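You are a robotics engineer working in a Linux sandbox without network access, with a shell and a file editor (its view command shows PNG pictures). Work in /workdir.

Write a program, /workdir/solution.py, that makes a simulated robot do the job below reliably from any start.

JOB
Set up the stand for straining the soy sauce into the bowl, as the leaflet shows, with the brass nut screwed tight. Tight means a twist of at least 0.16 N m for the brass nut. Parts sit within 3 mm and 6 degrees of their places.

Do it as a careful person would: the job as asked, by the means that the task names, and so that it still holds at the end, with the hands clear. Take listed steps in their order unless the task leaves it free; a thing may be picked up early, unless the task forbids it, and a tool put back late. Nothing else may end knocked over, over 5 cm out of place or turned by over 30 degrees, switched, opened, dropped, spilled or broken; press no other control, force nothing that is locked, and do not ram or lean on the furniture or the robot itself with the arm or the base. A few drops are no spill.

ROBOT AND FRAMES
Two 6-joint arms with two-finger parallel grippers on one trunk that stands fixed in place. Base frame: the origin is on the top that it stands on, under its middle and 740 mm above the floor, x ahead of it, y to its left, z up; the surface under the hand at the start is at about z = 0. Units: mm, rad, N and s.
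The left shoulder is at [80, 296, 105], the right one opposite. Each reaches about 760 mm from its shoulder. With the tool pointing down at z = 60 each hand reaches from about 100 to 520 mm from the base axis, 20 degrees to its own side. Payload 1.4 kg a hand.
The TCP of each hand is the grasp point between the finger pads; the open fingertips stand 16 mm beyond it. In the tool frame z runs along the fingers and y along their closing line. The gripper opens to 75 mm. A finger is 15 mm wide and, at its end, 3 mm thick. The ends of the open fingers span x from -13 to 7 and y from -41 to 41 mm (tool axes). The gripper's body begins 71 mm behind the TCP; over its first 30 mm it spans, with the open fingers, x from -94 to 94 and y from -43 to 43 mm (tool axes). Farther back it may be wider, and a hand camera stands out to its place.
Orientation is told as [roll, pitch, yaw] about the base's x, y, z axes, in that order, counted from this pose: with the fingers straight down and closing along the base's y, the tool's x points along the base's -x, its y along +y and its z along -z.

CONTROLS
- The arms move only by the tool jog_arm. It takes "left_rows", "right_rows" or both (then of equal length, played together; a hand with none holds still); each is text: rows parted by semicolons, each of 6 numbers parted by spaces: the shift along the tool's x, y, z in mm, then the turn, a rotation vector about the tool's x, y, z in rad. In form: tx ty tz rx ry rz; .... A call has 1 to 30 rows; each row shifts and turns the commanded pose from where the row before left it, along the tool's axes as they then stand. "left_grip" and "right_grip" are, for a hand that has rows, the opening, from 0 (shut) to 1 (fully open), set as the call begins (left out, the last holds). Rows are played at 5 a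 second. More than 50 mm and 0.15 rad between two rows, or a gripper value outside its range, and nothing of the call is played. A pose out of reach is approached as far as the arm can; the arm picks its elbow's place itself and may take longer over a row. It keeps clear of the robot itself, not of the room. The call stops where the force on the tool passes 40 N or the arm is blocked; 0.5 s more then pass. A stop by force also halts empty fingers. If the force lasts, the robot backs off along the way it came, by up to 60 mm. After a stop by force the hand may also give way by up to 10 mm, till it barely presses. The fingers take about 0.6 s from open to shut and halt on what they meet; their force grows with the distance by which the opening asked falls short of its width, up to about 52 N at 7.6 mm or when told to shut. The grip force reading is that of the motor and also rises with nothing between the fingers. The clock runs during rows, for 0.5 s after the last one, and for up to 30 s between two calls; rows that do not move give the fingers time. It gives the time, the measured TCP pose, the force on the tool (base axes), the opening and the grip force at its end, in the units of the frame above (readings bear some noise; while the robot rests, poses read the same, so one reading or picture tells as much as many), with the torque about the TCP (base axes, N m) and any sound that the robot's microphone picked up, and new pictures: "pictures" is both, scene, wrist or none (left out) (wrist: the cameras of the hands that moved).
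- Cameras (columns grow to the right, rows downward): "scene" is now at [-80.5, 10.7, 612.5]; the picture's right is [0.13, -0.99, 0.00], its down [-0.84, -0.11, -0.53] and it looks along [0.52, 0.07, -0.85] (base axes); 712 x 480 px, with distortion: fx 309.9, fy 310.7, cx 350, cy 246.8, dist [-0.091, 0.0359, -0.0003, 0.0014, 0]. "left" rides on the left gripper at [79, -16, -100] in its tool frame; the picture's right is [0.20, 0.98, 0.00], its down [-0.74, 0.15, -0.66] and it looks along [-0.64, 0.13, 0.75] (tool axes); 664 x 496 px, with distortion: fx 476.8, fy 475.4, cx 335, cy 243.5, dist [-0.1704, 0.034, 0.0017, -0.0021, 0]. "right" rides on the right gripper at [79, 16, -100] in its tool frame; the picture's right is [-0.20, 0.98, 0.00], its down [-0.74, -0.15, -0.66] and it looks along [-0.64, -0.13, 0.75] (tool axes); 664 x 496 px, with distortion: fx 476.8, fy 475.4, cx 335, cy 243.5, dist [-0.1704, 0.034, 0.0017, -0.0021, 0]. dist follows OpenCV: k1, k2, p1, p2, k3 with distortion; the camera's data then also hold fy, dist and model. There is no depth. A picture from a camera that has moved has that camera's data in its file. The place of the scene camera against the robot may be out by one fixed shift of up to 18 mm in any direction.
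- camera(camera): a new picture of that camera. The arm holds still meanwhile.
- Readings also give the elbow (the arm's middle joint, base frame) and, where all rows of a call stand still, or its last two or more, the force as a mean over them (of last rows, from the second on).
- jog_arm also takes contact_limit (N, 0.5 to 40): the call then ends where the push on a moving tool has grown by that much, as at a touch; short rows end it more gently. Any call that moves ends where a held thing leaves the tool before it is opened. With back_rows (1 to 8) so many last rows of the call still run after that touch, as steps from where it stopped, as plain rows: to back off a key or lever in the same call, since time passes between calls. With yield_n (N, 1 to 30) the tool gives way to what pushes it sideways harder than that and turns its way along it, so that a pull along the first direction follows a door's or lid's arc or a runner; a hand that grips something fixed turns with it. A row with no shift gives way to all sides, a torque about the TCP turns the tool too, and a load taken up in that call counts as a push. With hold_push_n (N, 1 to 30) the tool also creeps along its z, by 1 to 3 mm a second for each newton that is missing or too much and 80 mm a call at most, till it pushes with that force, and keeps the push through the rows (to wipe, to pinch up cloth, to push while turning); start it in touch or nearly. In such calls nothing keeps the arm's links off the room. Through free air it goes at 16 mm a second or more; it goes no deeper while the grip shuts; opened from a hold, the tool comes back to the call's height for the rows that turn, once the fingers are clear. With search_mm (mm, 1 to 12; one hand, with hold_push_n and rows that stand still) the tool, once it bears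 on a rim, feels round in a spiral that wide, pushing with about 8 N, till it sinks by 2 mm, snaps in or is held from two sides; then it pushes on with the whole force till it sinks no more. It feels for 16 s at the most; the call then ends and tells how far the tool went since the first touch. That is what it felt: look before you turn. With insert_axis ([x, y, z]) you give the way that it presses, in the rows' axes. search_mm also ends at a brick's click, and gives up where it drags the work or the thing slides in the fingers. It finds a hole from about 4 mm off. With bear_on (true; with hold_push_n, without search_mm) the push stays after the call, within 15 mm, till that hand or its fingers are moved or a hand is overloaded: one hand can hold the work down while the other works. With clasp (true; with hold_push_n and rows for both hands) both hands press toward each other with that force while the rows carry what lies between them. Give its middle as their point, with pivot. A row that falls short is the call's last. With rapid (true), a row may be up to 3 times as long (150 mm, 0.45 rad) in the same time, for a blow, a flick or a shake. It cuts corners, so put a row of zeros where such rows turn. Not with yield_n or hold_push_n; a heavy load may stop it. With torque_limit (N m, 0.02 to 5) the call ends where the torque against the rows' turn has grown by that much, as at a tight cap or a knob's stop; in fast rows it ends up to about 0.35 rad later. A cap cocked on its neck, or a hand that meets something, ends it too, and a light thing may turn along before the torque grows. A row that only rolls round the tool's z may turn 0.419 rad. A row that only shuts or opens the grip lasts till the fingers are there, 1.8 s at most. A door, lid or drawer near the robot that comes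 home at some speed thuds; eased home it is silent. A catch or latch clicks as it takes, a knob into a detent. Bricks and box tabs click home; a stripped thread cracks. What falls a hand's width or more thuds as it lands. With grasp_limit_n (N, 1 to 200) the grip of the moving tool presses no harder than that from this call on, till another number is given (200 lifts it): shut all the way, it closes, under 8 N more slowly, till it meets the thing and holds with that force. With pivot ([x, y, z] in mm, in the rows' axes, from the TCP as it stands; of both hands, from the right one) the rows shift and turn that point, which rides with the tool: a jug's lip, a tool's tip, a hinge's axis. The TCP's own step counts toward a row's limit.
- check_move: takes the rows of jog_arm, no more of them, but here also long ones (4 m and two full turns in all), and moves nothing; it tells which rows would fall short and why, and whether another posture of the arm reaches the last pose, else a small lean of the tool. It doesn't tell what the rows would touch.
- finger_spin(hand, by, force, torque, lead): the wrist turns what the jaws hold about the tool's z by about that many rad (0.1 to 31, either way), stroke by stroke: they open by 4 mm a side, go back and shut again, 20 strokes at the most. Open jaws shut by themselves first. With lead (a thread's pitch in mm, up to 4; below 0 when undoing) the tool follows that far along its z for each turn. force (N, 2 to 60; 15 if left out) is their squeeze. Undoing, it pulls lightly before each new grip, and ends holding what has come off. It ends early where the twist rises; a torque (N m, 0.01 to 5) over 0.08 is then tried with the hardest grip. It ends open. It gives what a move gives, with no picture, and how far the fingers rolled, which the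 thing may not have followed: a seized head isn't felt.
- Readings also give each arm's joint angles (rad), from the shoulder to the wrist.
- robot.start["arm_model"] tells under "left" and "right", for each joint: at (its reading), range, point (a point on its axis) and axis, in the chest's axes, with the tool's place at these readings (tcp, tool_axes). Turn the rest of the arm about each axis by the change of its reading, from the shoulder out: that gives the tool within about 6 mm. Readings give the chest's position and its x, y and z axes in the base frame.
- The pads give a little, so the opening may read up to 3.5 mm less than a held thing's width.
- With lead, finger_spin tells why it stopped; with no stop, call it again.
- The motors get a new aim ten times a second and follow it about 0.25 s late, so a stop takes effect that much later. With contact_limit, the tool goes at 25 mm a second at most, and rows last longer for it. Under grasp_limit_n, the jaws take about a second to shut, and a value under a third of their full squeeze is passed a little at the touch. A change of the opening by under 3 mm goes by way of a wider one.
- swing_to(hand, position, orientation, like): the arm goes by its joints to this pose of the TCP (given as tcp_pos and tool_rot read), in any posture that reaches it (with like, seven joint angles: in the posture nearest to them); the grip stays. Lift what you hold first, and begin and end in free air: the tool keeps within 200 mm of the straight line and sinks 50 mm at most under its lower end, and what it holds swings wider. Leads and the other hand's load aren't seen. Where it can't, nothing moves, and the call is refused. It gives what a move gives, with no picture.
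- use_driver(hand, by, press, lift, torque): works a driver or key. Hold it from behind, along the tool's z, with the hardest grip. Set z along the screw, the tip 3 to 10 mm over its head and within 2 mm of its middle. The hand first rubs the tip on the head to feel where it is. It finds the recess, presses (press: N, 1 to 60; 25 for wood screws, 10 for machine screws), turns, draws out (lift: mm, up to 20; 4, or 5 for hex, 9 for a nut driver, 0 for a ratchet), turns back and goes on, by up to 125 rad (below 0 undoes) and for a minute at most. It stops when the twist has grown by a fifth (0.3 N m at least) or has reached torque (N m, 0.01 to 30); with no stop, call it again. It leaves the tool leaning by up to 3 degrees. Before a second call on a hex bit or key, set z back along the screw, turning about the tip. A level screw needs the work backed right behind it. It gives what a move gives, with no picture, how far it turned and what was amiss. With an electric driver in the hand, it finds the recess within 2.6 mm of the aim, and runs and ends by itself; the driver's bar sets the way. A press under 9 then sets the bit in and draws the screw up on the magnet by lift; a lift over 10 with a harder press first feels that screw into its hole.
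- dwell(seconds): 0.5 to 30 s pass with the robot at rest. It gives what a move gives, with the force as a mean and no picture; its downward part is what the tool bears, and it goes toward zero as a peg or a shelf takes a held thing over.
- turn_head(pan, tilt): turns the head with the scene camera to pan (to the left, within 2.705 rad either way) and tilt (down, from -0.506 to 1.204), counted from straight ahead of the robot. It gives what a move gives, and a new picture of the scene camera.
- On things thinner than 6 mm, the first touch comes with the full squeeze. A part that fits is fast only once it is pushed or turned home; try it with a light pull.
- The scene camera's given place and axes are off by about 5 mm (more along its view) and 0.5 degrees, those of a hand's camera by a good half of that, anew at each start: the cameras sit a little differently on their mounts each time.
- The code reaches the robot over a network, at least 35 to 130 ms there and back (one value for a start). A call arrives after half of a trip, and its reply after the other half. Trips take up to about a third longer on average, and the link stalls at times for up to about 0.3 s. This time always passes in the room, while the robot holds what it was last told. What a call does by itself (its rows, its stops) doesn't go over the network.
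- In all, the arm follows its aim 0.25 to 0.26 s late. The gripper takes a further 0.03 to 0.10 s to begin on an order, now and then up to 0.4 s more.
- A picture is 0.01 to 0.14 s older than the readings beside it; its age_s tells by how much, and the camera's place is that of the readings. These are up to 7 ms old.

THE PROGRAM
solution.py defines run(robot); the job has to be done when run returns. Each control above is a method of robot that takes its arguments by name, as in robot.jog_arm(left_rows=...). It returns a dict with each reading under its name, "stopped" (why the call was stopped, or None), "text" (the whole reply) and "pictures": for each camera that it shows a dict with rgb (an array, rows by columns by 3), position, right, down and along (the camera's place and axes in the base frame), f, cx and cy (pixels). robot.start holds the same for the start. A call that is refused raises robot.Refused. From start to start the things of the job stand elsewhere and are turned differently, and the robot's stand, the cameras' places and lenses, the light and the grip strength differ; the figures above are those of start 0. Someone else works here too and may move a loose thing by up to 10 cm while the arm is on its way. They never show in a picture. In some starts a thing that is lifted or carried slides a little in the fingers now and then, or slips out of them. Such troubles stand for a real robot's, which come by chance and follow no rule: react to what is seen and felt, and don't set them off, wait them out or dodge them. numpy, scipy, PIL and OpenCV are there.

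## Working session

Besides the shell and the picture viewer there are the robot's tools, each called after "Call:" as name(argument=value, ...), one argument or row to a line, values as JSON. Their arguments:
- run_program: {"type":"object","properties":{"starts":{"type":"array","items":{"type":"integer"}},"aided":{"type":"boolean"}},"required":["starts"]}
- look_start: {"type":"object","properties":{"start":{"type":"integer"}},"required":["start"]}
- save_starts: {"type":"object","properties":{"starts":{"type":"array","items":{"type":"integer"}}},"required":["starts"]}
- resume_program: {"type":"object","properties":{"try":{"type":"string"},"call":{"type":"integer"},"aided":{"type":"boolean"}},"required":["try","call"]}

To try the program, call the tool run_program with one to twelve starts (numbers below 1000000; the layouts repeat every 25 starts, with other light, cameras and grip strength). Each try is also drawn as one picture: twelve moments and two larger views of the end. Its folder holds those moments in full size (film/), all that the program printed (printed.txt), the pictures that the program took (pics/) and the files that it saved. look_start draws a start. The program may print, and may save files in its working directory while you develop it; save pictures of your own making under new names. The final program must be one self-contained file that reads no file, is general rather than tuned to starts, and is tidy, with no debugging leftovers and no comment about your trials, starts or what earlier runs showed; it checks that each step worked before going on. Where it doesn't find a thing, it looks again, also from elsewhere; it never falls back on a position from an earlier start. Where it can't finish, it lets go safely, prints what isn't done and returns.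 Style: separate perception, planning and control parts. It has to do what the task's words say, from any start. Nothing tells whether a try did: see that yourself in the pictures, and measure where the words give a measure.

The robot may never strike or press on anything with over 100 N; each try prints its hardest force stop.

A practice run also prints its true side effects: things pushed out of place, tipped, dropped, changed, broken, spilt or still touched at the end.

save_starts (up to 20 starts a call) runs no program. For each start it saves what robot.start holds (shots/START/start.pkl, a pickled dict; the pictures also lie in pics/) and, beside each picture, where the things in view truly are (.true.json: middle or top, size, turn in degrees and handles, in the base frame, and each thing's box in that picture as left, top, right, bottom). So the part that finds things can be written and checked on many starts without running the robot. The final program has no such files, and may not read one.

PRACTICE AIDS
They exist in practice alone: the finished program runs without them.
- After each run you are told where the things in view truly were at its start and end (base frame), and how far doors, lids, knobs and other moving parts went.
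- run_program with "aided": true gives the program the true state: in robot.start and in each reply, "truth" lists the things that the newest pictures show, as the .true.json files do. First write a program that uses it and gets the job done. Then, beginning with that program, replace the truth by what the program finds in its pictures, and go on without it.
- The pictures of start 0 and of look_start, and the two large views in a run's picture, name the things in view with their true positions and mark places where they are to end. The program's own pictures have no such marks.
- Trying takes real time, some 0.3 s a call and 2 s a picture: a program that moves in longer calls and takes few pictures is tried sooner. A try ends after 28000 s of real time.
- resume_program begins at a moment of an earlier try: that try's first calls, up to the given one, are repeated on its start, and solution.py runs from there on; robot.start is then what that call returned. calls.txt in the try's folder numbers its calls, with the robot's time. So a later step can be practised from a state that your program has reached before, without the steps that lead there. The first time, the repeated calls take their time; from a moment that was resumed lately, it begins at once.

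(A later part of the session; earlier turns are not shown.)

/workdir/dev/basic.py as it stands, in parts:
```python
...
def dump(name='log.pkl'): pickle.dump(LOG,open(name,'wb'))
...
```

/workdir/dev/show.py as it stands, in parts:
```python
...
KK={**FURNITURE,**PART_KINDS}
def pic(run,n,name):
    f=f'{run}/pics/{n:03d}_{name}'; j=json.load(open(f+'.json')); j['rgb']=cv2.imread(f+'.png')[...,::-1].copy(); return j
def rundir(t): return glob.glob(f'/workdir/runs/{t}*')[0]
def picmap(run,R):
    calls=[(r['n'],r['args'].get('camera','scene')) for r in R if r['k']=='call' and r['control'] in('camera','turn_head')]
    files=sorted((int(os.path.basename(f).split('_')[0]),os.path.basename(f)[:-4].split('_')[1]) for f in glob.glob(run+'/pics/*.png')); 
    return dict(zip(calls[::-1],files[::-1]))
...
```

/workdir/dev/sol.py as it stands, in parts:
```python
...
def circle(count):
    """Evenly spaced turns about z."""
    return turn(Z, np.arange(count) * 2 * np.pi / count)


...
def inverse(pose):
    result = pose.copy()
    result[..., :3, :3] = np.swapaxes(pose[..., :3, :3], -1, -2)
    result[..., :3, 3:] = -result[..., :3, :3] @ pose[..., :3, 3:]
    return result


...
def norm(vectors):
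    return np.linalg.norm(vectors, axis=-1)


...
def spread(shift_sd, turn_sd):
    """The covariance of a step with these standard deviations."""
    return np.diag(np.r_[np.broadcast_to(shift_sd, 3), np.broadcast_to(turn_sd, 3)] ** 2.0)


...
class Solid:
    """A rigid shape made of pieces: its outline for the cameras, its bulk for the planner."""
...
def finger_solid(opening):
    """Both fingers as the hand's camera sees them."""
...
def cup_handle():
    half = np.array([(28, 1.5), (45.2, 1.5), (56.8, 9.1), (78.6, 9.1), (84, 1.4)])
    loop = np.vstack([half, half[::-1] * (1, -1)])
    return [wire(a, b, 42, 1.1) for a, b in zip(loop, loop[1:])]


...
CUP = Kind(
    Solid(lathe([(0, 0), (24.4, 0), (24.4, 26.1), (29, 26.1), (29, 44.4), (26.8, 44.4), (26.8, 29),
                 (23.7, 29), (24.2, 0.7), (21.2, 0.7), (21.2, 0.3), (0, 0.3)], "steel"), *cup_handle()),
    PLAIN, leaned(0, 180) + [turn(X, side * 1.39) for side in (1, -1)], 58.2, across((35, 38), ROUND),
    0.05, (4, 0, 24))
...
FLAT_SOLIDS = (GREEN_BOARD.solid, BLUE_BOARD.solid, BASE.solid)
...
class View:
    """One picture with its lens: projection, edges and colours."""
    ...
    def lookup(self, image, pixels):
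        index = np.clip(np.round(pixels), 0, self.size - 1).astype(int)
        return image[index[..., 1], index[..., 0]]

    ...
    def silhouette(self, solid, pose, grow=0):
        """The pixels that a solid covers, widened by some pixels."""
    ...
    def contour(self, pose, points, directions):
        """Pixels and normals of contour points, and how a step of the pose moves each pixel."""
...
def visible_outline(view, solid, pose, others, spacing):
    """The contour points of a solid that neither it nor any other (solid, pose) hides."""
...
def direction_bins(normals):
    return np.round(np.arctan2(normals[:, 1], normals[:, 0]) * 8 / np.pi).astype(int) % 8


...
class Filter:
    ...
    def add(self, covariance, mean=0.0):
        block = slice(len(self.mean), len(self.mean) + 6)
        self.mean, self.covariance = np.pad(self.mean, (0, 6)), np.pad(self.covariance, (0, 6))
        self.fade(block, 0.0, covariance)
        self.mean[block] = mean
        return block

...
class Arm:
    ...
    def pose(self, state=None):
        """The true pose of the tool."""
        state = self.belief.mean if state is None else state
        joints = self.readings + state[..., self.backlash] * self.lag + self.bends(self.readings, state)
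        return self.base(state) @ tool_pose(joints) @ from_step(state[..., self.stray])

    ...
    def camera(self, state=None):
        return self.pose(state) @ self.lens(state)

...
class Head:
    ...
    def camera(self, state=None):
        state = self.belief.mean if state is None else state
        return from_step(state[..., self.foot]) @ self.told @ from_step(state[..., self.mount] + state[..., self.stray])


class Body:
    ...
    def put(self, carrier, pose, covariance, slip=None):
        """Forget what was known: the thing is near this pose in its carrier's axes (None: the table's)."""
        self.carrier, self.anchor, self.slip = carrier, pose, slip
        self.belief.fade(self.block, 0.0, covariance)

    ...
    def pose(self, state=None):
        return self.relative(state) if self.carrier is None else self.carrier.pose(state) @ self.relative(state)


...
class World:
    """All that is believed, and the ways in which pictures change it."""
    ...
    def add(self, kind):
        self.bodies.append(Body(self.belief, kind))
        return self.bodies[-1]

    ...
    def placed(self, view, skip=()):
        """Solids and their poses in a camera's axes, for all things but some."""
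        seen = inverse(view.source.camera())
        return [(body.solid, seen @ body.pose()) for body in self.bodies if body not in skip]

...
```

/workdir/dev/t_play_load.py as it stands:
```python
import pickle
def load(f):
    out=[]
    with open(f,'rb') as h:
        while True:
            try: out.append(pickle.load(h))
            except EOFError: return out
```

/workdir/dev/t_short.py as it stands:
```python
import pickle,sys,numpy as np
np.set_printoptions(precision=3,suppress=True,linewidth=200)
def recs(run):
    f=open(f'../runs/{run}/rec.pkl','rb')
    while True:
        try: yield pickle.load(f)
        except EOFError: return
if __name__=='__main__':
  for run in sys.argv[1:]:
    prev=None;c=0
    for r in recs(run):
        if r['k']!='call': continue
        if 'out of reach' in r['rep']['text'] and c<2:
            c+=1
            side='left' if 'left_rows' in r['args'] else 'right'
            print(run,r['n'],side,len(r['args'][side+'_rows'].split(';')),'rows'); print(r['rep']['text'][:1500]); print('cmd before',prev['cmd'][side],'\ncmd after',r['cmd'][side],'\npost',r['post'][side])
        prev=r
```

View /workdir/view/m1.png

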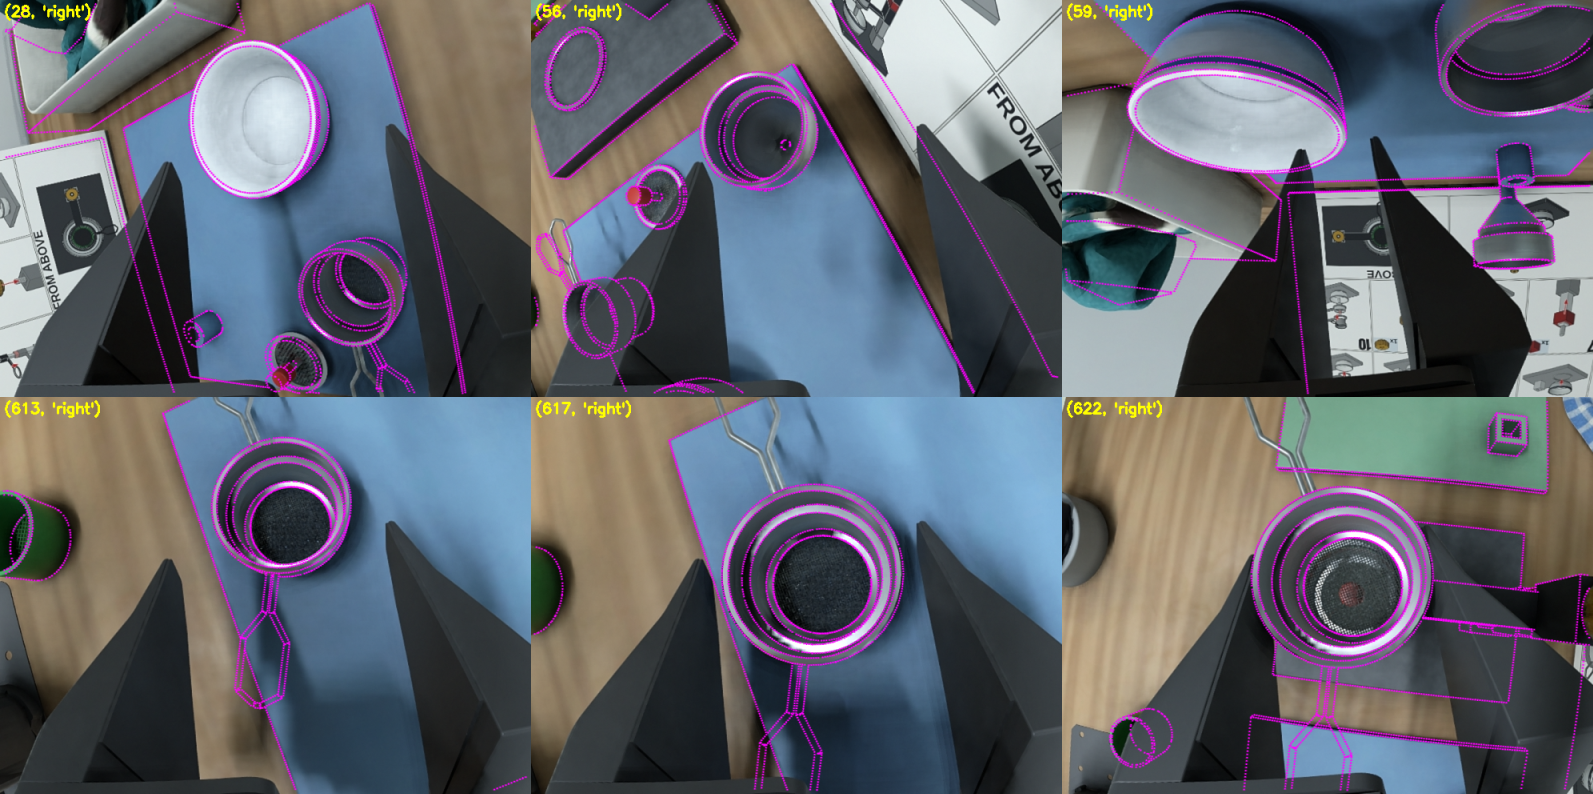

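```bash
cd /workdir/dev; grep -nE "note cup|confirm cup" ../runs/027_start224/log.txt | cut -c1-200; python3 - <<'E'
from t_short import *
last=None
for r in recs('027_start224'):
    if r['k']=='reg':
        p=dict(r['bodies']).get('cup')
        if p is None: continue
        y=np.degrees(np.arctan2(p[1,0],p[0,0]))
        if last is None or abs(y-last)>3: print(r['pic'],p[:3,3],round(y),r['verdict'].get('cup')); last=y
E
```

```text
30:[16 22s] note cup [ 294.7 -235.6   27.7] tilt 0.04
54:[28 74s] note cup [ 283.1 -237.9   31.1] tilt 0.02
56:[28 74s] confirm cup 1.04 True
484:[300 646s] note cup [ 283.1 -246.4   29.7] tilt 0.00
486:[300 646s] confirm cup 1.04 True
987:[660 1454s] note cup [326.2 -28.9  24. ] tilt 0.00
994:[662 1459s] note cup [326.2 -28.9  24. ] tilt 0.00
1077:[708 1606s] note cup [340.6 200.7  30.9] tilt 0.00
1079:[708 1606s] confirm cup 1.10 True
(18, 'left') [ 294.221 -238.805    3.627] 91 None
(28, 'right') [ 284.154 -241.706    7.99 ] 107 0.733443761470943
(300, 'right') [ 283.486 -242.842    7.686] -117 0.6543680659907327
(622, 'right') [331.722 -24.946 191.723] -90 0.7449153940114875
(654, 'right') [326.294 -23.011 145.901] -94 0.5347652819198279
(662, 'right') [322.231 -28.911   0.   ] 0 None
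(664, 'left') [326.902 -24.951 149.569] -85 0.7642647954816579
(676, 'left') [329.854 -41.988 150.294] -77 0.48850104222314866
(678, 'left') [328.28  -28.309 149.037] -84 None
(678, 'left') [327.581 -27.522 148.956] -54 0.6895096401897725
(684, 'right') [327.556 -28.974 148.982] -51 0.5032677249310622
(695, 'right') [327.584 -25.629 189.928] -90 0.44274489219296975
(700, 'right') [338.839 198.069  38.246] -105 0.46668603747201926
(706, 'right') [336.908 197.057   7.757] -109 0.5698913187160811
(708, 'left') [338.644 197.696   7.774] 58 0.7397392200725897
(722, 'left') [325.077 -24.103 185.079] -89 0.5541518715250031
(756, 'right') [327.438 -27.671 148.835] -94 0.7184995090060846
(772, 'left') [328.577 -27.025 148.41 ] -91 0.6333955848918864
```

```bash
cd /workdir/dev; awk -F'[][ ]' '$2>=296 && $2<=301' ../runs/027_start224/log.txt | cut -c1-220;  awk -F'[][ ]' '$2>=704 && $2<=709' ../runs/027_start224/log.txt | cut -c1-220; python3 show.py 027_start224 298 300 680 693 706 708
```

```text
[296 639s] glide right [-26.  -28.   32.3] err [-0.8  1.  -0.1  3.2 -0.9  2.9] F [-1.1, 0.9, -3.4] 31.6
[297 639s] SLIP lower arm
[297 639s] SLIP funnel
[297 639s]   reg (297, 'right') [-0.3 -0.3 -0.1 -0.8  0.1 -1.2] 1.5s base:0.79 post:0.94 gauze d:0.61 lower a:0.73 upper a:0.88 funnel:0.59 
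[298 639s] SLIP funnel
[298 639s]   reg (298, 'left') [-0.1 -0.   0.   0.   0.2 -0.4] 0.8s base:0.77 blue bo:0.80 post:0.88 bowl:0.83 gauze d:0.79 lower a:0.72 funnel:0.74 
[298 639s] seat gauze disc True [  0.1  -1.6   0.6 -39.7  11.3  -0. ]
[298 639s] SLIP post
[298 639s]   reg (298, 'left') [ 0. -0.  0. -0. -0.  0.] 0.1s gauze d:0.91 
[298 639s] DONE gauze disc real 875s
[298 639s] CHECKPOINT gauze 298
[298 639s] ===== spacer
[299 646s] travel right 2 [-0.56, -0.43, 2.32, 1.22, 0.68, 0.75] short [-4.9  5.7  0.6  1.4  0.6 -2.2]
[299 646s] aim right [ 282.8 -238.8   31.9] dir [0.38, -0.17, -0.91] range 232
[300 646s]   reg (300, 'right') [ 0.5  0.   0.1  0.7 -0.1 -0.9] 1.0s blue bo:0.94 basket:0.95 
[300 646s] note cup [ 283.1 -246.4   29.7] tilt 0.00
[300 646s]   reg (300, 'right') [ 0.1  0.  -0.2  0.1 -0.3  0.1] 0.2s cup:0.65 
[300 646s] confirm cup 1.04 True
[301 654s] travel right 2 [0.0, -0.6, 1.45, 0.7, 0.0, 0.0] short [14.6 -1.1  4.3 -0.5 -6.3 -3.1]
[704 1596s] opening right 75.0 -> 75.0 0.3
[705 1598s] glide right [-37.5 -21.8  24.8] err [ 1.6 -1.5 -1.5 -0.6 -5.1 -2.7] F [2.2, 6.7, -0.9] 75.0
[706 1598s]   reg (706, 'right') [-0.1 -0.1 -0.4  0.8  0.4  1.1] 0.8s green b:0.85 cup:0.57 
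[707 1606s] travel left 2 [0.36, 0.05, 1.95, 1.29, -0.79, -1.56] short [ 6.1 -7.8  3.6  0.6  3.4  2.4]
[707 1606s] aim left [336.2 193.4  31.8] dir [-0.27, -0.18, -0.95] range 272
[708 1606s]   reg (708, 'left') [ 0.1 -0.2 -0.6  0.8 -3.3 -0.9] 0.1s green b:0.90 
[708 1606s] note cup [340.6 200.7  30.9] tilt 0.00
[708 1606s]   reg (708, 'left') [ 0.   0.  -0.1  0.   0.   0. ] 0.4s cup:0.74 
[708 1606s] confirm cup 1.10 True
[709 1615s] travel right 3 [0.0, -0.6, 1.45, 0.7, 0.0, 0.0] short [ 16.8  10.4  -5.3   1.6 -19.3  -5.8]
```

View /workdir/view/m1.png

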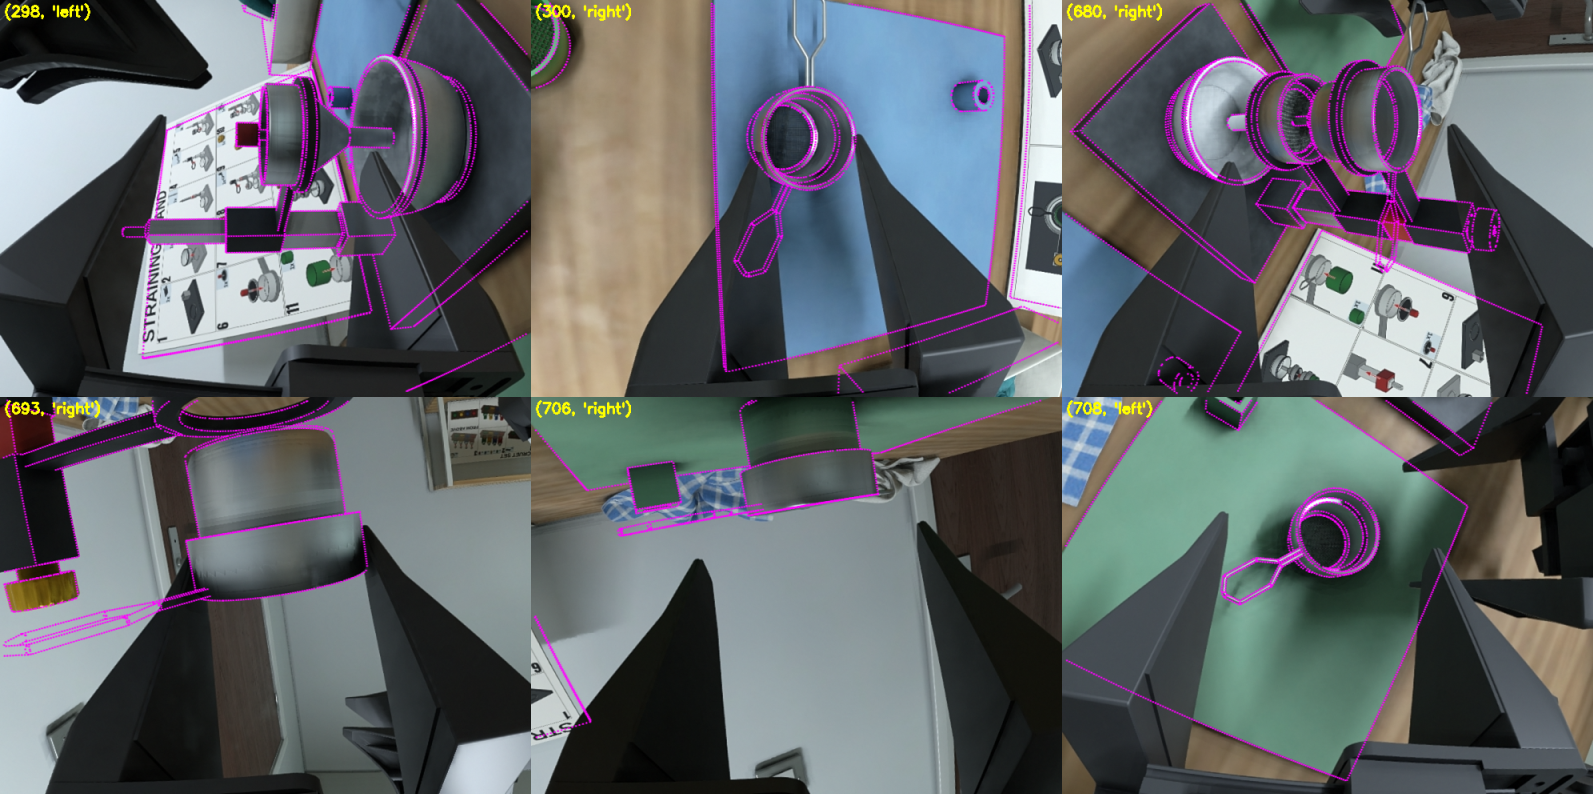

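```bash
cd /workdir/dev; cat t_cup.py | head -50; cat t_play_load.py
```

```text
from show import *
def fake(run,n):
    run=rundir(run); R=load(run+'/rec.pkl'); M=picmap(run,R); key=[k for k in M if k[0]==n][0]; v=View(pic(run,*M[key])); r=[r for r in R if r['k']=='reg' and r['pic'][0]==n][-1]
    W=World(); W.head.camera=lambda s=None:r['cam']; v.source=W.head; W.recall=lambda v:None; B={}
    for k,p in r['bodies']: B[k]=W.add(KK[k]); B[k].put(None,p,spread(1,.01))
    for s,(t,o) in r['tools'].items(): v.covered|=v.silhouette(finger_solid(o),inverse(r['cam'])@t,3)
    v.covered[415:]=True; v.white=v.daylight(); return W,v,B
if __name__=='__main__':
  for run,n,k in [('024_start101',n,'cup') for n in (585,592,597,599,605,609)]+[('024_start124',400,'nut'),('024_start107',414,'nut'),('024_start107',420,'nut')]:
    W,v,B=fake(run,n); s=sight(W,v,KK[k],KK[k].centre(B[k].pose())[:2],25,[B[k]]); f=Fit(v,[KK[k].solid],(inverse(v.source.camera())@s.pose)[None],resting_spread(KK[k],s.pose)).solve()
    print(run,n,k,round(s.score,2),KK[k].centre(s.pose),round(tilt_of(s.pose),3),f.support)
  for run,n in (('024_start108',587),('024_start108',615),('024_start108',834),('024_start112',619)):
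    W,v,B=fake(run,n); f=Fit(v,[CUP.solid],(inverse(v.source.camera())@B['cup'].pose())[None],spread(3,.08)).solve(); P=v.source.camera()@f.poses[0]; print(n,f.support,P[:3,3]-B['upper arm'].pose()[:3,3],P[:2,2]*1e3)
import pickle
def load(f):
    out=[]
    with open(f,'rb') as h:
        while True:
            try: out.append(pickle.load(h))
            except EOFError: return out
```

```bash
cd /workdir/dev; cat > t_hd.py <<'E'
from show import *
HANDLE=Solid(*cup_handle())
def profile(W,v,pose,skip):
    seen=inverse(v.source.camera())@pose@circle(120); out=[]
    others=[(s,p) for s,p in W.placed(v,skip) if s not in FLAT_SOLIDS]+[(Solid(CUP.solid.pieces[0]) if not hasattr(CUP,'b') else CUP.b,seen[0])]; CUP.b=others[-1][0]
    for p in seen:
        o=visible_outline(v,HANDLE,p,others,3.0); n=len(o[0])
        if n<4: out.append((0,0,0)); continue
        px,nr,_=v.contour(p,*o[:2]); e=v.lookup(v.edge_maps,px)[np.arange(n),direction_bins(nr)]
        out.append((e.sum(),n,0))
    return np.array(out)
if __name__=='__main__':
  res=[]
  for run in sys.argv[2:]:
    run=rundir(run); R=load(run+'/rec.pkl'); M=picmap(run,R); last={}
    for r in R:
        if r['k']=='reg' and 'cup' in r['verdict'] and r['pic'][1]!='scene': last[r['pic']]=r
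    keys=list(last); keys=keys[:2]+keys[2:-22:6]+keys[-22::2]
    for key in keys:
        r=last[key]; v=View(pic(run,*M[key])); W=World(); W.head.camera=lambda s=None:r['cam']; v.source=W.head; B={}
        for k,p in r['bodies']: B[k]=W.add(KK[k]); B[k].put(None,p,spread(1,.01))
        for s,(t,o) in r['tools'].items(): v.covered|=v.silhouette(finger_solid(o),inverse(r['cam'])@t,3)
        v.covered[415:]=True
        t0=time.time(); P=profile(W,v,B['cup'].pose(),[B['cup']]); rng=norm((inverse(r['cam'])@B['cup'].pose())[:3,3])
        res.append((os.path.basename(run),key,rng,r['verdict']['cup'],P))
        s=P[:,0]/(P[:,1]+30); near=np.r_[0:3,118:120]; i=near[s[near].argmax()]; j=5+s[5:116].argmax()
        print(os.path.basename(run)[-3:],key,f'rng {rng:.0f} sup {r["verdict"]["cup"]:.2f} here {s[i]:.2f} n{P[i,1]:.0f} @{(i*3+180)%360-180} other {s[j]:.2f} n{P[j,1]:.0f} @{j*3} {time.time()-t0:.1f}s',flush=True)
  pickle.dump(res,open(sys.argv[1],'wb'))
E
python3 t_hd.py /tmp/h1.pkl 027_start224 027_start203 027_start204 027_start205 025_start106 > /tmp/h1.txt 2>&1 & python3 t_hd.py /tmp/h2.pkl 027_start210 027_start211 027_start213 025_start149 025_start118 > /tmp/h2.txt 2>&1; wait; cat /tmp/h1.txt /tmp/h2.txt | sed "s/'//g"
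```

```text
224 (28, right) rng 260 sup 0.73 here 0.00 n0 @0 other 0.05 n181 @201 1.2s
224 (32, left) rng 310 sup 0.35 here 0.04 n44 @0 other 0.16 n115 @345 0.9s
224 (56, right) rng 347 sup 0.44 here 0.02 n105 @0 other 0.26 n112 @345 1.0s
224 (187, left) rng 545 sup 0.60 here 0.03 n4 @-3 other 0.03 n52 @195 1.1s
224 (205, left) rng 545 sup 0.73 here 0.07 n9 @-3 other 0.10 n37 @66 1.2s
224 (233, left) rng 540 sup 0.63 here 0.00 n0 @0 other 0.08 n24 @339 1.2s
224 (255, right) rng 111 sup 0.31 here 0.02 n468 @0 other 0.11 n383 @345 1.1s
224 (439, left) rng 546 sup 0.52 here 0.02 n42 @-6 other 0.01 n11 @120 1.4s
224 (620, right) rng 164 sup 0.82 here 0.05 n115 @3 other 0.22 n187 @207 1.3s
224 (633, right) rng 163 sup 0.73 here 0.00 n130 @-3 other 0.22 n124 @207 1.4s
224 (643, right) rng 163 sup 0.71 here 0.01 n127 @-6 other 0.23 n154 @207 1.5s
224 (654, right) rng 208 sup 0.53 here 0.04 n291 @0 other 0.25 n104 @216 1.6s
224 (670, left) rng 135 sup 0.55 here 0.00 n10 @3 other 0.10 n342 @207 1.5s
224 (688, right) rng 129 sup 0.50 here 0.02 n223 @0 other 0.11 n18 @90 1.4s
224 (708, left) rng 293 sup 0.74 here 0.31 n184 @0 other 0.02 n158 @240 1.3s
224 (725, right) rng 215 sup 0.70 here 0.18 n118 @-6 other 0.14 n103 @345 1.1s
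224 (736, left) rng 148 sup 0.65 here 0.15 n75 @0 other 0.04 n108 @294 1.5s
224 (743, right) rng 223 sup 0.73 here 0.29 n155 @-3 other 0.26 n136 @21 1.3s
224 (747, right) rng 225 sup 0.78 here 0.29 n154 @-3 other 0.28 n138 @18 1.3s
224 (751, right) rng 225 sup 0.71 here 0.28 n158 @-3 other 0.26 n148 @15 1.2s
224 (756, right) rng 224 sup 0.72 here 0.28 n155 @0 other 0.26 n146 @18 1.3s
224 (775, right) rng 309 sup 0.59 here 0.27 n172 @0 other 0.06 n164 @81 1.4s
224 (780, left) rng 164 sup 0.58 here 0.23 n140 @0 other 0.04 n262 @180 1.5s
224 (783, left) rng 160 sup 0.57 here 0.22 n139 @0 other 0.04 n264 @183 1.3s
224 (786, left) rng 162 sup 0.59 here 0.22 n145 @0 other 0.04 n280 @180 1.4s
224 (789, left) rng 156 sup 0.59 here 0.21 n132 @0 other 0.06 n176 @261 1.5s
224 (792, left) rng 151 sup 0.67 here 0.21 n122 @0 other 0.08 n18 @78 1.5s
224 (797, left) rng 200 sup 0.68 here 0.22 n113 @0 other 0.04 n153 @114 1.5s
203 (31, right) rng 294 sup 0.78 here 0.31 n167 @0 other 0.03 n148 @42 1.3s
203 (33, right) rng 315 sup 0.79 here 0.08 n6 @-3 other 0.03 n133 @207 1.1s
203 (35, left) rng 401 sup 0.59 here 0.00 n0 @0 other 0.09 n59 @123 1.1s
203 (74, left) rng 417 sup 0.62 here 0.00 n0 @0 other 0.18 n65 @99 1.0s
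203 (255, right) rng 282 sup 0.68 here 0.00 n0 @0 other 0.03 n50 @237 1.2s
203 (287, right) rng 341 sup 0.51 here 0.00 n0 @0 other 0.05 n130 @150 1.0s
203 (324, left) rng 472 sup 0.47 here 0.13 n50 @0 other 0.05 n64 @336 1.3s
203 (359, left) rng 519 sup 0.40 here 0.13 n37 @0 other 0.02 n63 @318 1.2s
203 (629, right) rng 169 sup 0.79 here 0.23 n137 @0 other 0.02 n166 @30 1.3s
203 (643, right) rng 169 sup 0.80 here 0.21 n140 @0 other 0.07 n30 @333 1.4s
203 (654, left) rng 279 sup 0.60 here 0.00 n0 @0 other 0.06 n10 @270 1.1s
203 (658, left) rng 280 sup 0.75 here 0.00 n0 @0 other 0.14 n36 @273 1.1s
203 (660, left) rng 279 sup 0.71 here 0.00 n0 @0 other 0.14 n27 @270 1.1s
203 (665, left) rng 280 sup 0.65 here 0.25 n100 @0 other 0.11 n113 @345 1.5s
203 (686, left) rng 292 sup 0.63 here 0.26 n132 @0 other 0.09 n8 @75 1.5s
203 (691, right) rng 179 sup 0.49 here 0.20 n230 @0 other 0.05 n242 @33 1.5s
203 (694, right) rng 179 sup 0.53 here 0.20 n245 @0 other 0.08 n27 @156 1.5s
203 (697, right) rng 171 sup 0.58 here 0.20 n317 @0 other 0.05 n107 @174 1.7s
203 (701, right) rng 171 sup 0.61 here 0.24 n304 @0 other 0.07 n64 @165 1.5s
203 (704, right) rng 164 sup 0.65 here 0.23 n309 @0 other 0.07 n32 @165 1.6s
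203 (709, right) rng 213 sup 0.60 here 0.22 n226 @0 other 0.07 n34 @141 1.5s
204 (31, right) rng 254 sup 0.52 here 0.02 n130 @0 other 0.22 n187 @204 1.4s
204 (35, left) rng 502 sup 0.17 here 0.02 n47 @6 other 0.10 n12 @93 1.3s
204 (51, right) rng 296 sup 0.78 here 0.29 n145 @0 other 0.04 n151 @111 1.4s
204 (72, left) rng 503 sup 0.71 here 0.11 n31 @-3 other 0.06 n44 @297 0.9s
204 (191, right) rng 371 sup 0.77 here 0.28 n67 @0 other 0.02 n134 @219 1.2s
204 (207, right) rng 359 sup 0.76 here 0.16 n20 @0 other 0.02 n141 @219 1.1s
204 (216, right) rng 308 sup 0.60 here 0.00 n0 @0 other 0.05 n101 @228 0.8s
204 (244, left) rng 480 sup 0.60 here 0.23 n78 @0 other 0.07 n51 @267 1.4s
204 (264, left) rng 480 sup 0.59 here 0.23 n75 @0 other 0.06 n52 @267 1.4s
204 (349, left) rng 527 sup 0.66 here 0.26 n79 @0 other 0.05 n69 @255 1.5s
204 (369, left) rng 528 sup 0.63 here 0.22 n46 @0 other 0.13 n17 @195 1.4s
204 (582, left) rng 270 sup 0.77 here 0.14 n14 @3 other 0.14 n10 @15 1.3s
204 (590, left) rng 275 sup 0.77 here 0.08 n15 @6 other 0.08 n15 @33 1.3s
204 (593, left) rng 275 sup 0.80 here 0.05 n7 @6 other 0.10 n120 @132 1.3s
204 (596, left) rng 278 sup 0.88 here 0.05 n12 @6 other 0.09 n117 @279 1.2s
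204 (599, left) rng 283 sup 0.71 here 0.08 n14 @3 other 0.09 n103 @255 1.3s
204 (604, left) rng 284 sup 0.65 here 0.21 n68 @0 other 0.06 n65 @51 1.6s
204 (620, right) rng 298 sup 0.66 here 0.18 n146 @0 other 0.08 n142 @273 1.4s
204 (624, left) rng 159 sup 0.52 here 0.21 n76 @0 other 0.07 n222 @291 1.5s
204 (627, left) rng 158 sup 0.60 here 0.19 n74 @0 other 0.07 n235 @291 1.8s
204 (630, left) rng 151 sup 0.61 here 0.21 n72 @0 other 0.08 n44 @66 2.0s
204 (633, left) rng 147 sup 0.71 here 0.23 n62 @0 other 0.05 n108 @345 1.8s
204 (638, left) rng 196 sup 0.60 here 0.20 n67 @0 other 0.08 n208 @285 1.4s
205 (33, left) rng 299 sup 0.72 here 0.32 n181 @0 other 0.04 n183 @273 1.1s
205 (59, right) rng 248 sup 0.77 here 0.23 n145 @0 other 0.03 n133 @345 1.0s
205 (61, right) rng 295 sup 0.63 here 0.17 n49 @0 other 0.03 n181 @207 1.1s
205 (197, left) rng 381 sup 0.61 here 0.28 n97 @0 other 0.04 n127 @288 1.3s
205 (220, left) rng 323 sup 0.61 here 0.10 n29 @0 other 0.03 n58 @126 1.1s
205 (364, left) rng 421 sup 0.67 here 0.18 n38 @-3 other 0.15 n44 @345 1.0s
205 (580, left) rng 163 sup 0.61 here 0.26 n99 @0 other 0.04 n183 @345 1.3s
205 (594, left) rng 163 sup 0.60 here 0.20 n100 @0 other 0.09 n21 @15 1.4s
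205 (598, right) rng 274 sup 0.70 here 0.28 n116 @0 other 0.25 n115 @15 1.1s
205 (601, right) rng 271 sup 0.78 here 0.23 n121 @0 other 0.17 n117 @15 1.1s
205 (604, right) rng 274 sup 0.76 here 0.31 n115 @0 other 0.29 n110 @24 1.2s
205 (607, right) rng 279 sup 0.73 here 0.27 n116 @3 other 0.22 n116 @15 1.1s
205 (612, right) rng 279 sup 0.75 here 0.26 n117 @6 other 0.22 n117 @15 1.3s
205 (628, right) rng 276 sup 0.75 here 0.23 n126 @0 other 0.13 n129 @15 1.2s
205 (633, left) rng 170 sup 0.67 here 0.23 n162 @0 other 0.04 n258 @204 1.6s
205 (636, left) rng 169 sup 0.64 here 0.20 n174 @0 other 0.04 n154 @15 1.7s
205 (639, left) rng 161 sup 0.69 here 0.20 n145 @0 other 0.05 n63 @63 1.8s
205 (642, left) rng 157 sup 0.68 here 0.18 n129 @0 other 0.11 n90 @54 1.6s
205 (647, left) rng 207 sup 0.62 here 0.18 n148 @0 other 0.04 n128 @15 1.5s
106 (31, left) rng 295 sup 0.81 here 0.30 n179 @0 other 0.02 n186 @75 1.3s
106 (131, left) rng 571 sup 0.39 here 0.16 n28 @0 other 0.06 n43 @345 0.7s
106 (134, left) rng 571 sup 0.60 here 0.21 n35 @0 other 0.06 n50 @345 0.8s
106 (174, right) rng 374 sup 0.83 here 0.26 n57 @0 other 0.06 n38 @18 1.1s
106 (329, left) rng 568 sup 0.65 here 0.20 n39 @0 other 0.05 n46 @345 0.9s
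106 (574, left) rng 188 sup 0.62 here 0.19 n249 @0 other 0.07 n107 @258 1.4s
106 (595, right) rng 170 sup 0.71 here 0.22 n274 @0 other 0.07 n102 @210 0.9s
106 (619, left) rng 145 sup 0.66 here 0.06 n17 @-3 other 0.06 n210 @276 0.8s
106 (633, left) rng 147 sup 0.76 here 0.03 n5 @0 other 0.09 n142 @216 0.8s
106 (634, right) rng 276 sup 0.65 here 0.22 n137 @0 other 0.07 n144 @15 1.0s
106 (637, right) rng 278 sup 0.67 here 0.24 n146 @0 other 0.07 n146 @15 1.7s
106 (640, right) rng 283 sup 0.61 here 0.20 n144 @0 other 0.08 n126 @285 2.2s
106 (645, right) rng 283 sup 0.60 here 0.20 n149 @0 other 0.05 n139 @285 1.5s
106 (661, left) rng 285 sup 0.75 here 0.24 n92 @0 other 0.14 n105 @345 1.7s
106 (666, right) rng 173 sup 0.61 here 0.26 n277 @0 other 0.04 n253 @15 1.5s
106 (669, right) rng 168 sup 0.64 here 0.25 n291 @0 other 0.05 n187 @186 1.5s
106 (672, right) rng 172 sup 0.63 here 0.25 n275 @0 other 0.03 n180 @180 1.4s
106 (675, right) rng 162 sup 0.64 here 0.23 n285 @0 other 0.05 n305 @345 2.0s
106 (678, right) rng 157 sup 0.60 here 0.19 n281 @0 other 0.03 n268 @216 2.1s
106 (683, right) rng 205 sup 0.62 here 0.23 n229 @0 other 0.06 n11 @135 2.1s
210 (28, right) rng 248 sup 0.80 here 0.28 n165 @0 other 0.02 n179 @318 1.3s
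210 (30, right) rng 263 sup 0.55 here 0.00 n0 @0 other 0.02 n217 @315 0.9s
210 (157, left) rng 681 sup 0.68 here 0.14 n22 @0 other 0.04 n39 @342 1.0s
210 (173, left) rng 680 sup 0.70 here 0.16 n28 @0 other 0.05 n41 @333 1.1s
210 (211, left) rng 647 sup 0.64 here 0.18 n51 @0 other 0.21 n55 @87 1.1s
210 (316, left) rng 679 sup 0.72 here 0.18 n30 @0 other 0.04 n42 @333 1.1s
210 (387, left) rng 378 sup 0.71 here 0.08 n55 @6 other 0.04 n57 @345 1.2s
210 (601, right) rng 153 sup 0.50 here 0.19 n435 @0 other 0.05 n48 @120 1.4s
210 (612, left) rng 274 sup 0.71 here 0.00 n6 @-6 other 0.11 n24 @60 1.2s
210 (615, left) rng 272 sup 0.72 here 0.01 n13 @-6 other 0.09 n23 @60 1.3s
210 (618, left) rng 276 sup 0.76 here 0.00 n0 @0 other 0.08 n10 @57 1.3s
210 (621, left) rng 282 sup 0.76 here 0.00 n0 @0 other 0.11 n133 @264 1.3s
210 (626, left) rng 282 sup 0.64 here 0.24 n71 @0 other 0.07 n148 @261 1.4s
210 (642, left) rng 290 sup 0.74 here 0.23 n119 @0 other 0.13 n31 @57 1.5s
210 (647, right) rng 175 sup 0.55 here 0.20 n247 @0 other 0.04 n40 @156 1.4s
210 (650, right) rng 174 sup 0.57 here 0.21 n281 @0 other 0.05 n54 @159 1.4s
210 (653, right) rng 165 sup 0.58 here 0.24 n283 @0 other 0.07 n159 @180 1.5s
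210 (656, right) rng 160 sup 0.65 here 0.23 n283 @0 other 0.06 n171 @186 1.5s
210 (661, right) rng 208 sup 0.59 here 0.21 n248 @0 other 0.08 n53 @150 1.5s
211 (32, right) rng 241 sup 0.80 here 0.31 n174 @0 other 0.05 n202 @294 1.3s
211 (36, left) rng 384 sup 0.57 here 0.22 n48 @-3 other 0.05 n77 @126 1.2s
211 (60, left) rng 504 sup 0.66 here 0.11 n8 @6 other 0.16 n14 @24 1.2s
211 (151, left) rng 545 sup 0.62 here 0.24 n68 @0 other 0.16 n70 @345 1.1s
211 (184, left) rng 571 sup 0.65 here 0.10 n49 @0 other 0.09 n24 @327 1.2s
211 (202, left) rng 568 sup 0.80 here 0.00 n0 @0 other 0.11 n32 @123 0.8s
211 (239, left) rng 474 sup 0.68 here 0.19 n56 @6 other 0.17 n62 @15 1.4s
211 (260, left) rng 475 sup 0.68 here 0.18 n58 @-3 other 0.16 n55 @345 1.3s
211 (293, left) rng 515 sup 0.38 here 0.21 n66 @-6 other 0.14 n73 @345 1.3s
211 (313, left) rng 514 sup 0.64 here 0.22 n65 @0 other 0.14 n25 @15 1.3s
211 (368, left) rng 532 sup 0.73 here 0.26 n77 @-3 other 0.10 n71 @345 1.1s
211 (404, left) rng 583 sup 0.70 here 0.19 n49 @0 other 0.13 n50 @345 1.3s
211 (592, right) rng 152 sup 0.62 here 0.21 n31 @0 other 0.04 n136 @216 1.3s
211 (612, right) rng 167 sup 0.85 here 0.24 n143 @0 other 0.03 n288 @87 1.5s
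211 (623, left) rng 216 sup 0.74 here 0.00 n0 @0 other 0.13 n32 @51 1.2s
211 (626, left) rng 215 sup 0.60 here 0.00 n0 @0 other 0.15 n29 @36 1.3s
211 (629, left) rng 220 sup 0.61 here 0.00 n0 @0 other 0.14 n35 @54 1.1s
211 (632, left) rng 220 sup 0.74 here 0.00 n0 @0 other 0.10 n102 @138 1.3s
211 (635, left) rng 222 sup 0.79 here 0.09 n7 @-6 other 0.14 n12 @333 1.2s
211 (640, left) rng 223 sup 0.73 here 0.09 n21 @-6 other 0.10 n11 @345 1.5s
211 (656, left) rng 278 sup 0.67 here 0.19 n83 @-3 other 0.14 n98 @345 1.4s
211 (661, right) rng 168 sup 0.61 here 0.26 n277 @0 other 0.04 n203 @180 1.5s
211 (664, right) rng 164 sup 0.60 here 0.24 n260 @0 other 0.05 n228 @186 1.5s
211 (667, right) rng 158 sup 0.71 here 0.21 n258 @0 other 0.04 n233 @198 1.6s
211 (670, right) rng 153 sup 0.68 here 0.21 n271 @0 other 0.04 n54 @63 1.5s
211 (675, right) rng 201 sup 0.68 here 0.24 n219 @0 other 0.06 n11 @84 1.5s
213 (37, left) rng 251 sup 0.76 here 0.29 n219 @0 other 0.05 n153 @165 1.4s
213 (39, left) rng 322 sup 0.67 here 0.24 n69 @0 other 0.06 n103 @288 1.2s
213 (41, left) rng 379 sup 0.54 here 0.24 n112 @0 other 0.11 n118 @327 0.9s
213 (175, left) rng 617 sup 0.64 here 0.21 n65 @0 other 0.07 n70 @258 1.2s
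213 (211, left) rng 458 sup 0.61 here 0.26 n92 @0 other 0.05 n89 @324 1.1s
213 (273, right) rng 263 sup 0.59 here 0.24 n94 @0 other 0.14 n54 @165 1.4s
213 (343, left) rng 590 sup 0.62 here 0.19 n44 @0 other 0.09 n27 @309 1.4s
213 (563, right) rng 201 sup 0.58 here 0.25 n156 @0 other 0.04 n126 @156 1.3s
213 (584, right) rng 186 sup 0.54 here 0.14 n248 @0 other 0.06 n67 @135 1.3s
213 (600, left) rng 271 sup 0.80 here 0.15 n19 @3 other 0.04 n59 @345 1.1s
213 (609, left) rng 276 sup 0.70 here 0.16 n11 @3 other 0.09 n117 @159 1.2s
213 (615, left) rng 278 sup 0.82 here 0.16 n20 @0 other 0.11 n121 @156 1.2s
213 (618, left) rng 281 sup 0.69 here 0.08 n12 @0 other 0.08 n27 @60 1.3s
213 (623, left) rng 281 sup 0.66 here 0.20 n24 @3 other 0.14 n11 @39 1.5s
213 (640, left) rng 285 sup 0.66 here 0.28 n130 @0 other 0.09 n27 @102 1.5s
213 (645, right) rng 170 sup 0.54 here 0.22 n248 @0 other 0.08 n88 @168 1.5s
213 (648, right) rng 170 sup 0.51 here 0.23 n299 @0 other 0.08 n83 @168 1.5s
213 (651, right) rng 172 sup 0.55 here 0.24 n251 @0 other 0.06 n110 @171 1.6s
213 (654, right) rng 170 sup 0.53 here 0.24 n289 @0 other 0.07 n280 @15 1.4s
213 (657, right) rng 165 sup 0.58 here 0.22 n299 @0 other 0.07 n62 @162 1.5s
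213 (660, right) rng 159 sup 0.65 here 0.23 n305 @0 other 0.04 n83 @171 1.5s
213 (665, right) rng 206 sup 0.61 here 0.25 n247 @0 other 0.09 n9 @138 1.5s
149 (28, right) rng 265 sup 0.73 here 0.00 n0 @0 other 0.09 n53 @318 1.2s
149 (34, left) rng 331 sup 0.63 here 0.00 n0 @0 other 0.04 n121 @168 1.0s
149 (44, right) rng 170 sup 0.59 here 0.05 n10 @6 other 0.06 n79 @339 1.3s
149 (97, right) rng 258 sup 0.55 here 0.25 n99 @0 other 0.05 n36 @15 0.9s
149 (170, left) rng 541 sup 0.56 here 0.00 n0 @0 other 0.03 n53 @210 0.9s
149 (200, right) rng 314 sup 0.57 here 0.00 n0 @0 other 0.02 n165 @321 0.9s
149 (214, right) rng 374 sup 0.70 here 0.27 n81 @0 other 0.03 n58 @15 0.8s
149 (228, right) rng 355 sup 0.68 here 0.26 n74 @0 other 0.04 n45 @15 0.8s
149 (249, left) rng 512 sup 0.53 here 0.23 n83 @0 other 0.05 n72 @342 1.4s
149 (610, right) rng 162 sup 0.59 here 0.22 n321 @0 other 0.05 n27 @168 1.1s
149 (619, right) rng 209 sup 0.73 here 0.26 n252 @0 other 0.03 n156 @192 1.2s
149 (624, right) rng 296 sup 0.76 here 0.30 n188 @0 other 0.03 n100 @198 1.3s
149 (629, right) rng 169 sup 0.60 here 0.24 n290 @0 other 0.10 n162 @210 1.4s
149 (635, right) rng 149 sup 0.63 here 0.16 n233 @0 other 0.05 n73 @102 1.2s
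149 (640, left) rng 268 sup 0.75 here 0.00 n0 @0 other 0.10 n64 @219 1.1s
149 (645, right) rng 150 sup 0.67 here 0.16 n261 @0 other 0.04 n121 @57 1.2s
149 (648, right) rng 150 sup 0.69 here 0.20 n260 @0 other 0.07 n23 @78 1.2s
149 (651, right) rng 149 sup 0.71 here 0.17 n261 @0 other 0.05 n74 @126 1.4s
149 (654, right) rng 149 sup 0.68 here 0.19 n258 @0 other 0.03 n352 @309 1.4s
149 (659, right) rng 200 sup 0.62 here 0.24 n246 @0 other 0.04 n203 @225 1.6s
118 (28, left) rng 356 sup 0.71 here 0.26 n94 @0 other 0.03 n138 @102 1.1s
118 (32, left) rng 320 sup 0.56 here 0.00 n0 @0 other 0.03 n133 @153 0.8s
118 (157, left) rng 488 sup 0.60 here 0.00 n0 @0 other 0.03 n26 @162 1.0s
118 (604, right) rng 181 sup 0.65 here 0.22 n206 @0 other 0.04 n199 @264 1.3s
118 (623, right) rng 164 sup 0.56 here 0.15 n281 @0 other 0.08 n157 @195 1.4s
118 (637, right) rng 146 sup 0.65 here 0.14 n259 @0 other 0.09 n268 @345 1.4s
118 (646, right) rng 147 sup 0.61 here 0.16 n258 @0 other 0.06 n59 @84 1.4s
118 (647, left) rng 350 sup 0.69 here 0.07 n8 @-3 other 0.06 n142 @126 1.2s
118 (650, left) rng 353 sup 0.66 here 0.07 n16 @-6 other 0.08 n83 @333 1.2s
118 (653, left) rng 367 sup 0.61 here 0.05 n4 @-3 other 0.11 n132 @105 1.3s
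118 (658, left) rng 369 sup 0.65 here 0.25 n80 @0 other 0.10 n128 @105 1.3s
118 (677, left) rng 281 sup 0.73 here 0.25 n105 @3 other 0.21 n94 @15 1.5s
118 (682, right) rng 173 sup 0.50 here 0.19 n297 @0 other 0.06 n30 @159 1.4s
118 (685, right) rng 172 sup 0.51 here 0.20 n313 @0 other 0.06 n119 @174 1.2s
118 (688, right) rng 171 sup 0.53 here 0.19 n322 @0 other 0.07 n112 @174 1.4s
118 (691, right) rng 165 sup 0.56 here 0.20 n319 @0 other 0.09 n40 @165 1.3s
118 (694, right) rng 159 sup 0.60 here 0.19 n317 @0 other 0.05 n158 @189 1.7s
118 (699, right) rng 205 sup 0.55 here 0.21 n245 @0 other 0.09 n32 @129 1.9s
```

```bash
cd /workdir; ls; wc -l src/*.py; cat build.py
```

```text
build.py
dev
pics
runs
shots
solution.py
src
start0
view
    22 src/00_head.py
   263 src/10_geometry.py
   152 src/20_robot.py
   148 src/25_kit.py
   146 src/30_view.py
   147 src/32_fit.py
   170 src/34_belief.py
   177 src/36_world.py
   168 src/38_find.py
   180 src/40_room.py
   211 src/42_plans.py
   235 src/50_control.py
   182 src/60_scout.py
   153 src/62_porter.py
   114 src/64_fitting.py
    86 src/66_screwing.py
   150 src/70_job.py
  2704 total
import glob,sys
src='\n\n'.join(open(f).read() for f in sorted(glob.glob('/workdir/src/*.py')))
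open('/workdir/dev/sol.py','w').write(src)
if len(sys.argv)>1:
    if sys.argv[1]=='final': open('/workdir/solution.py','w').write(src)
    else: open('/workdir/solution.py','w').write(src+'\n\n'+'\n\n'.join(open(f).read() for f in sys.argv[1:]))
```

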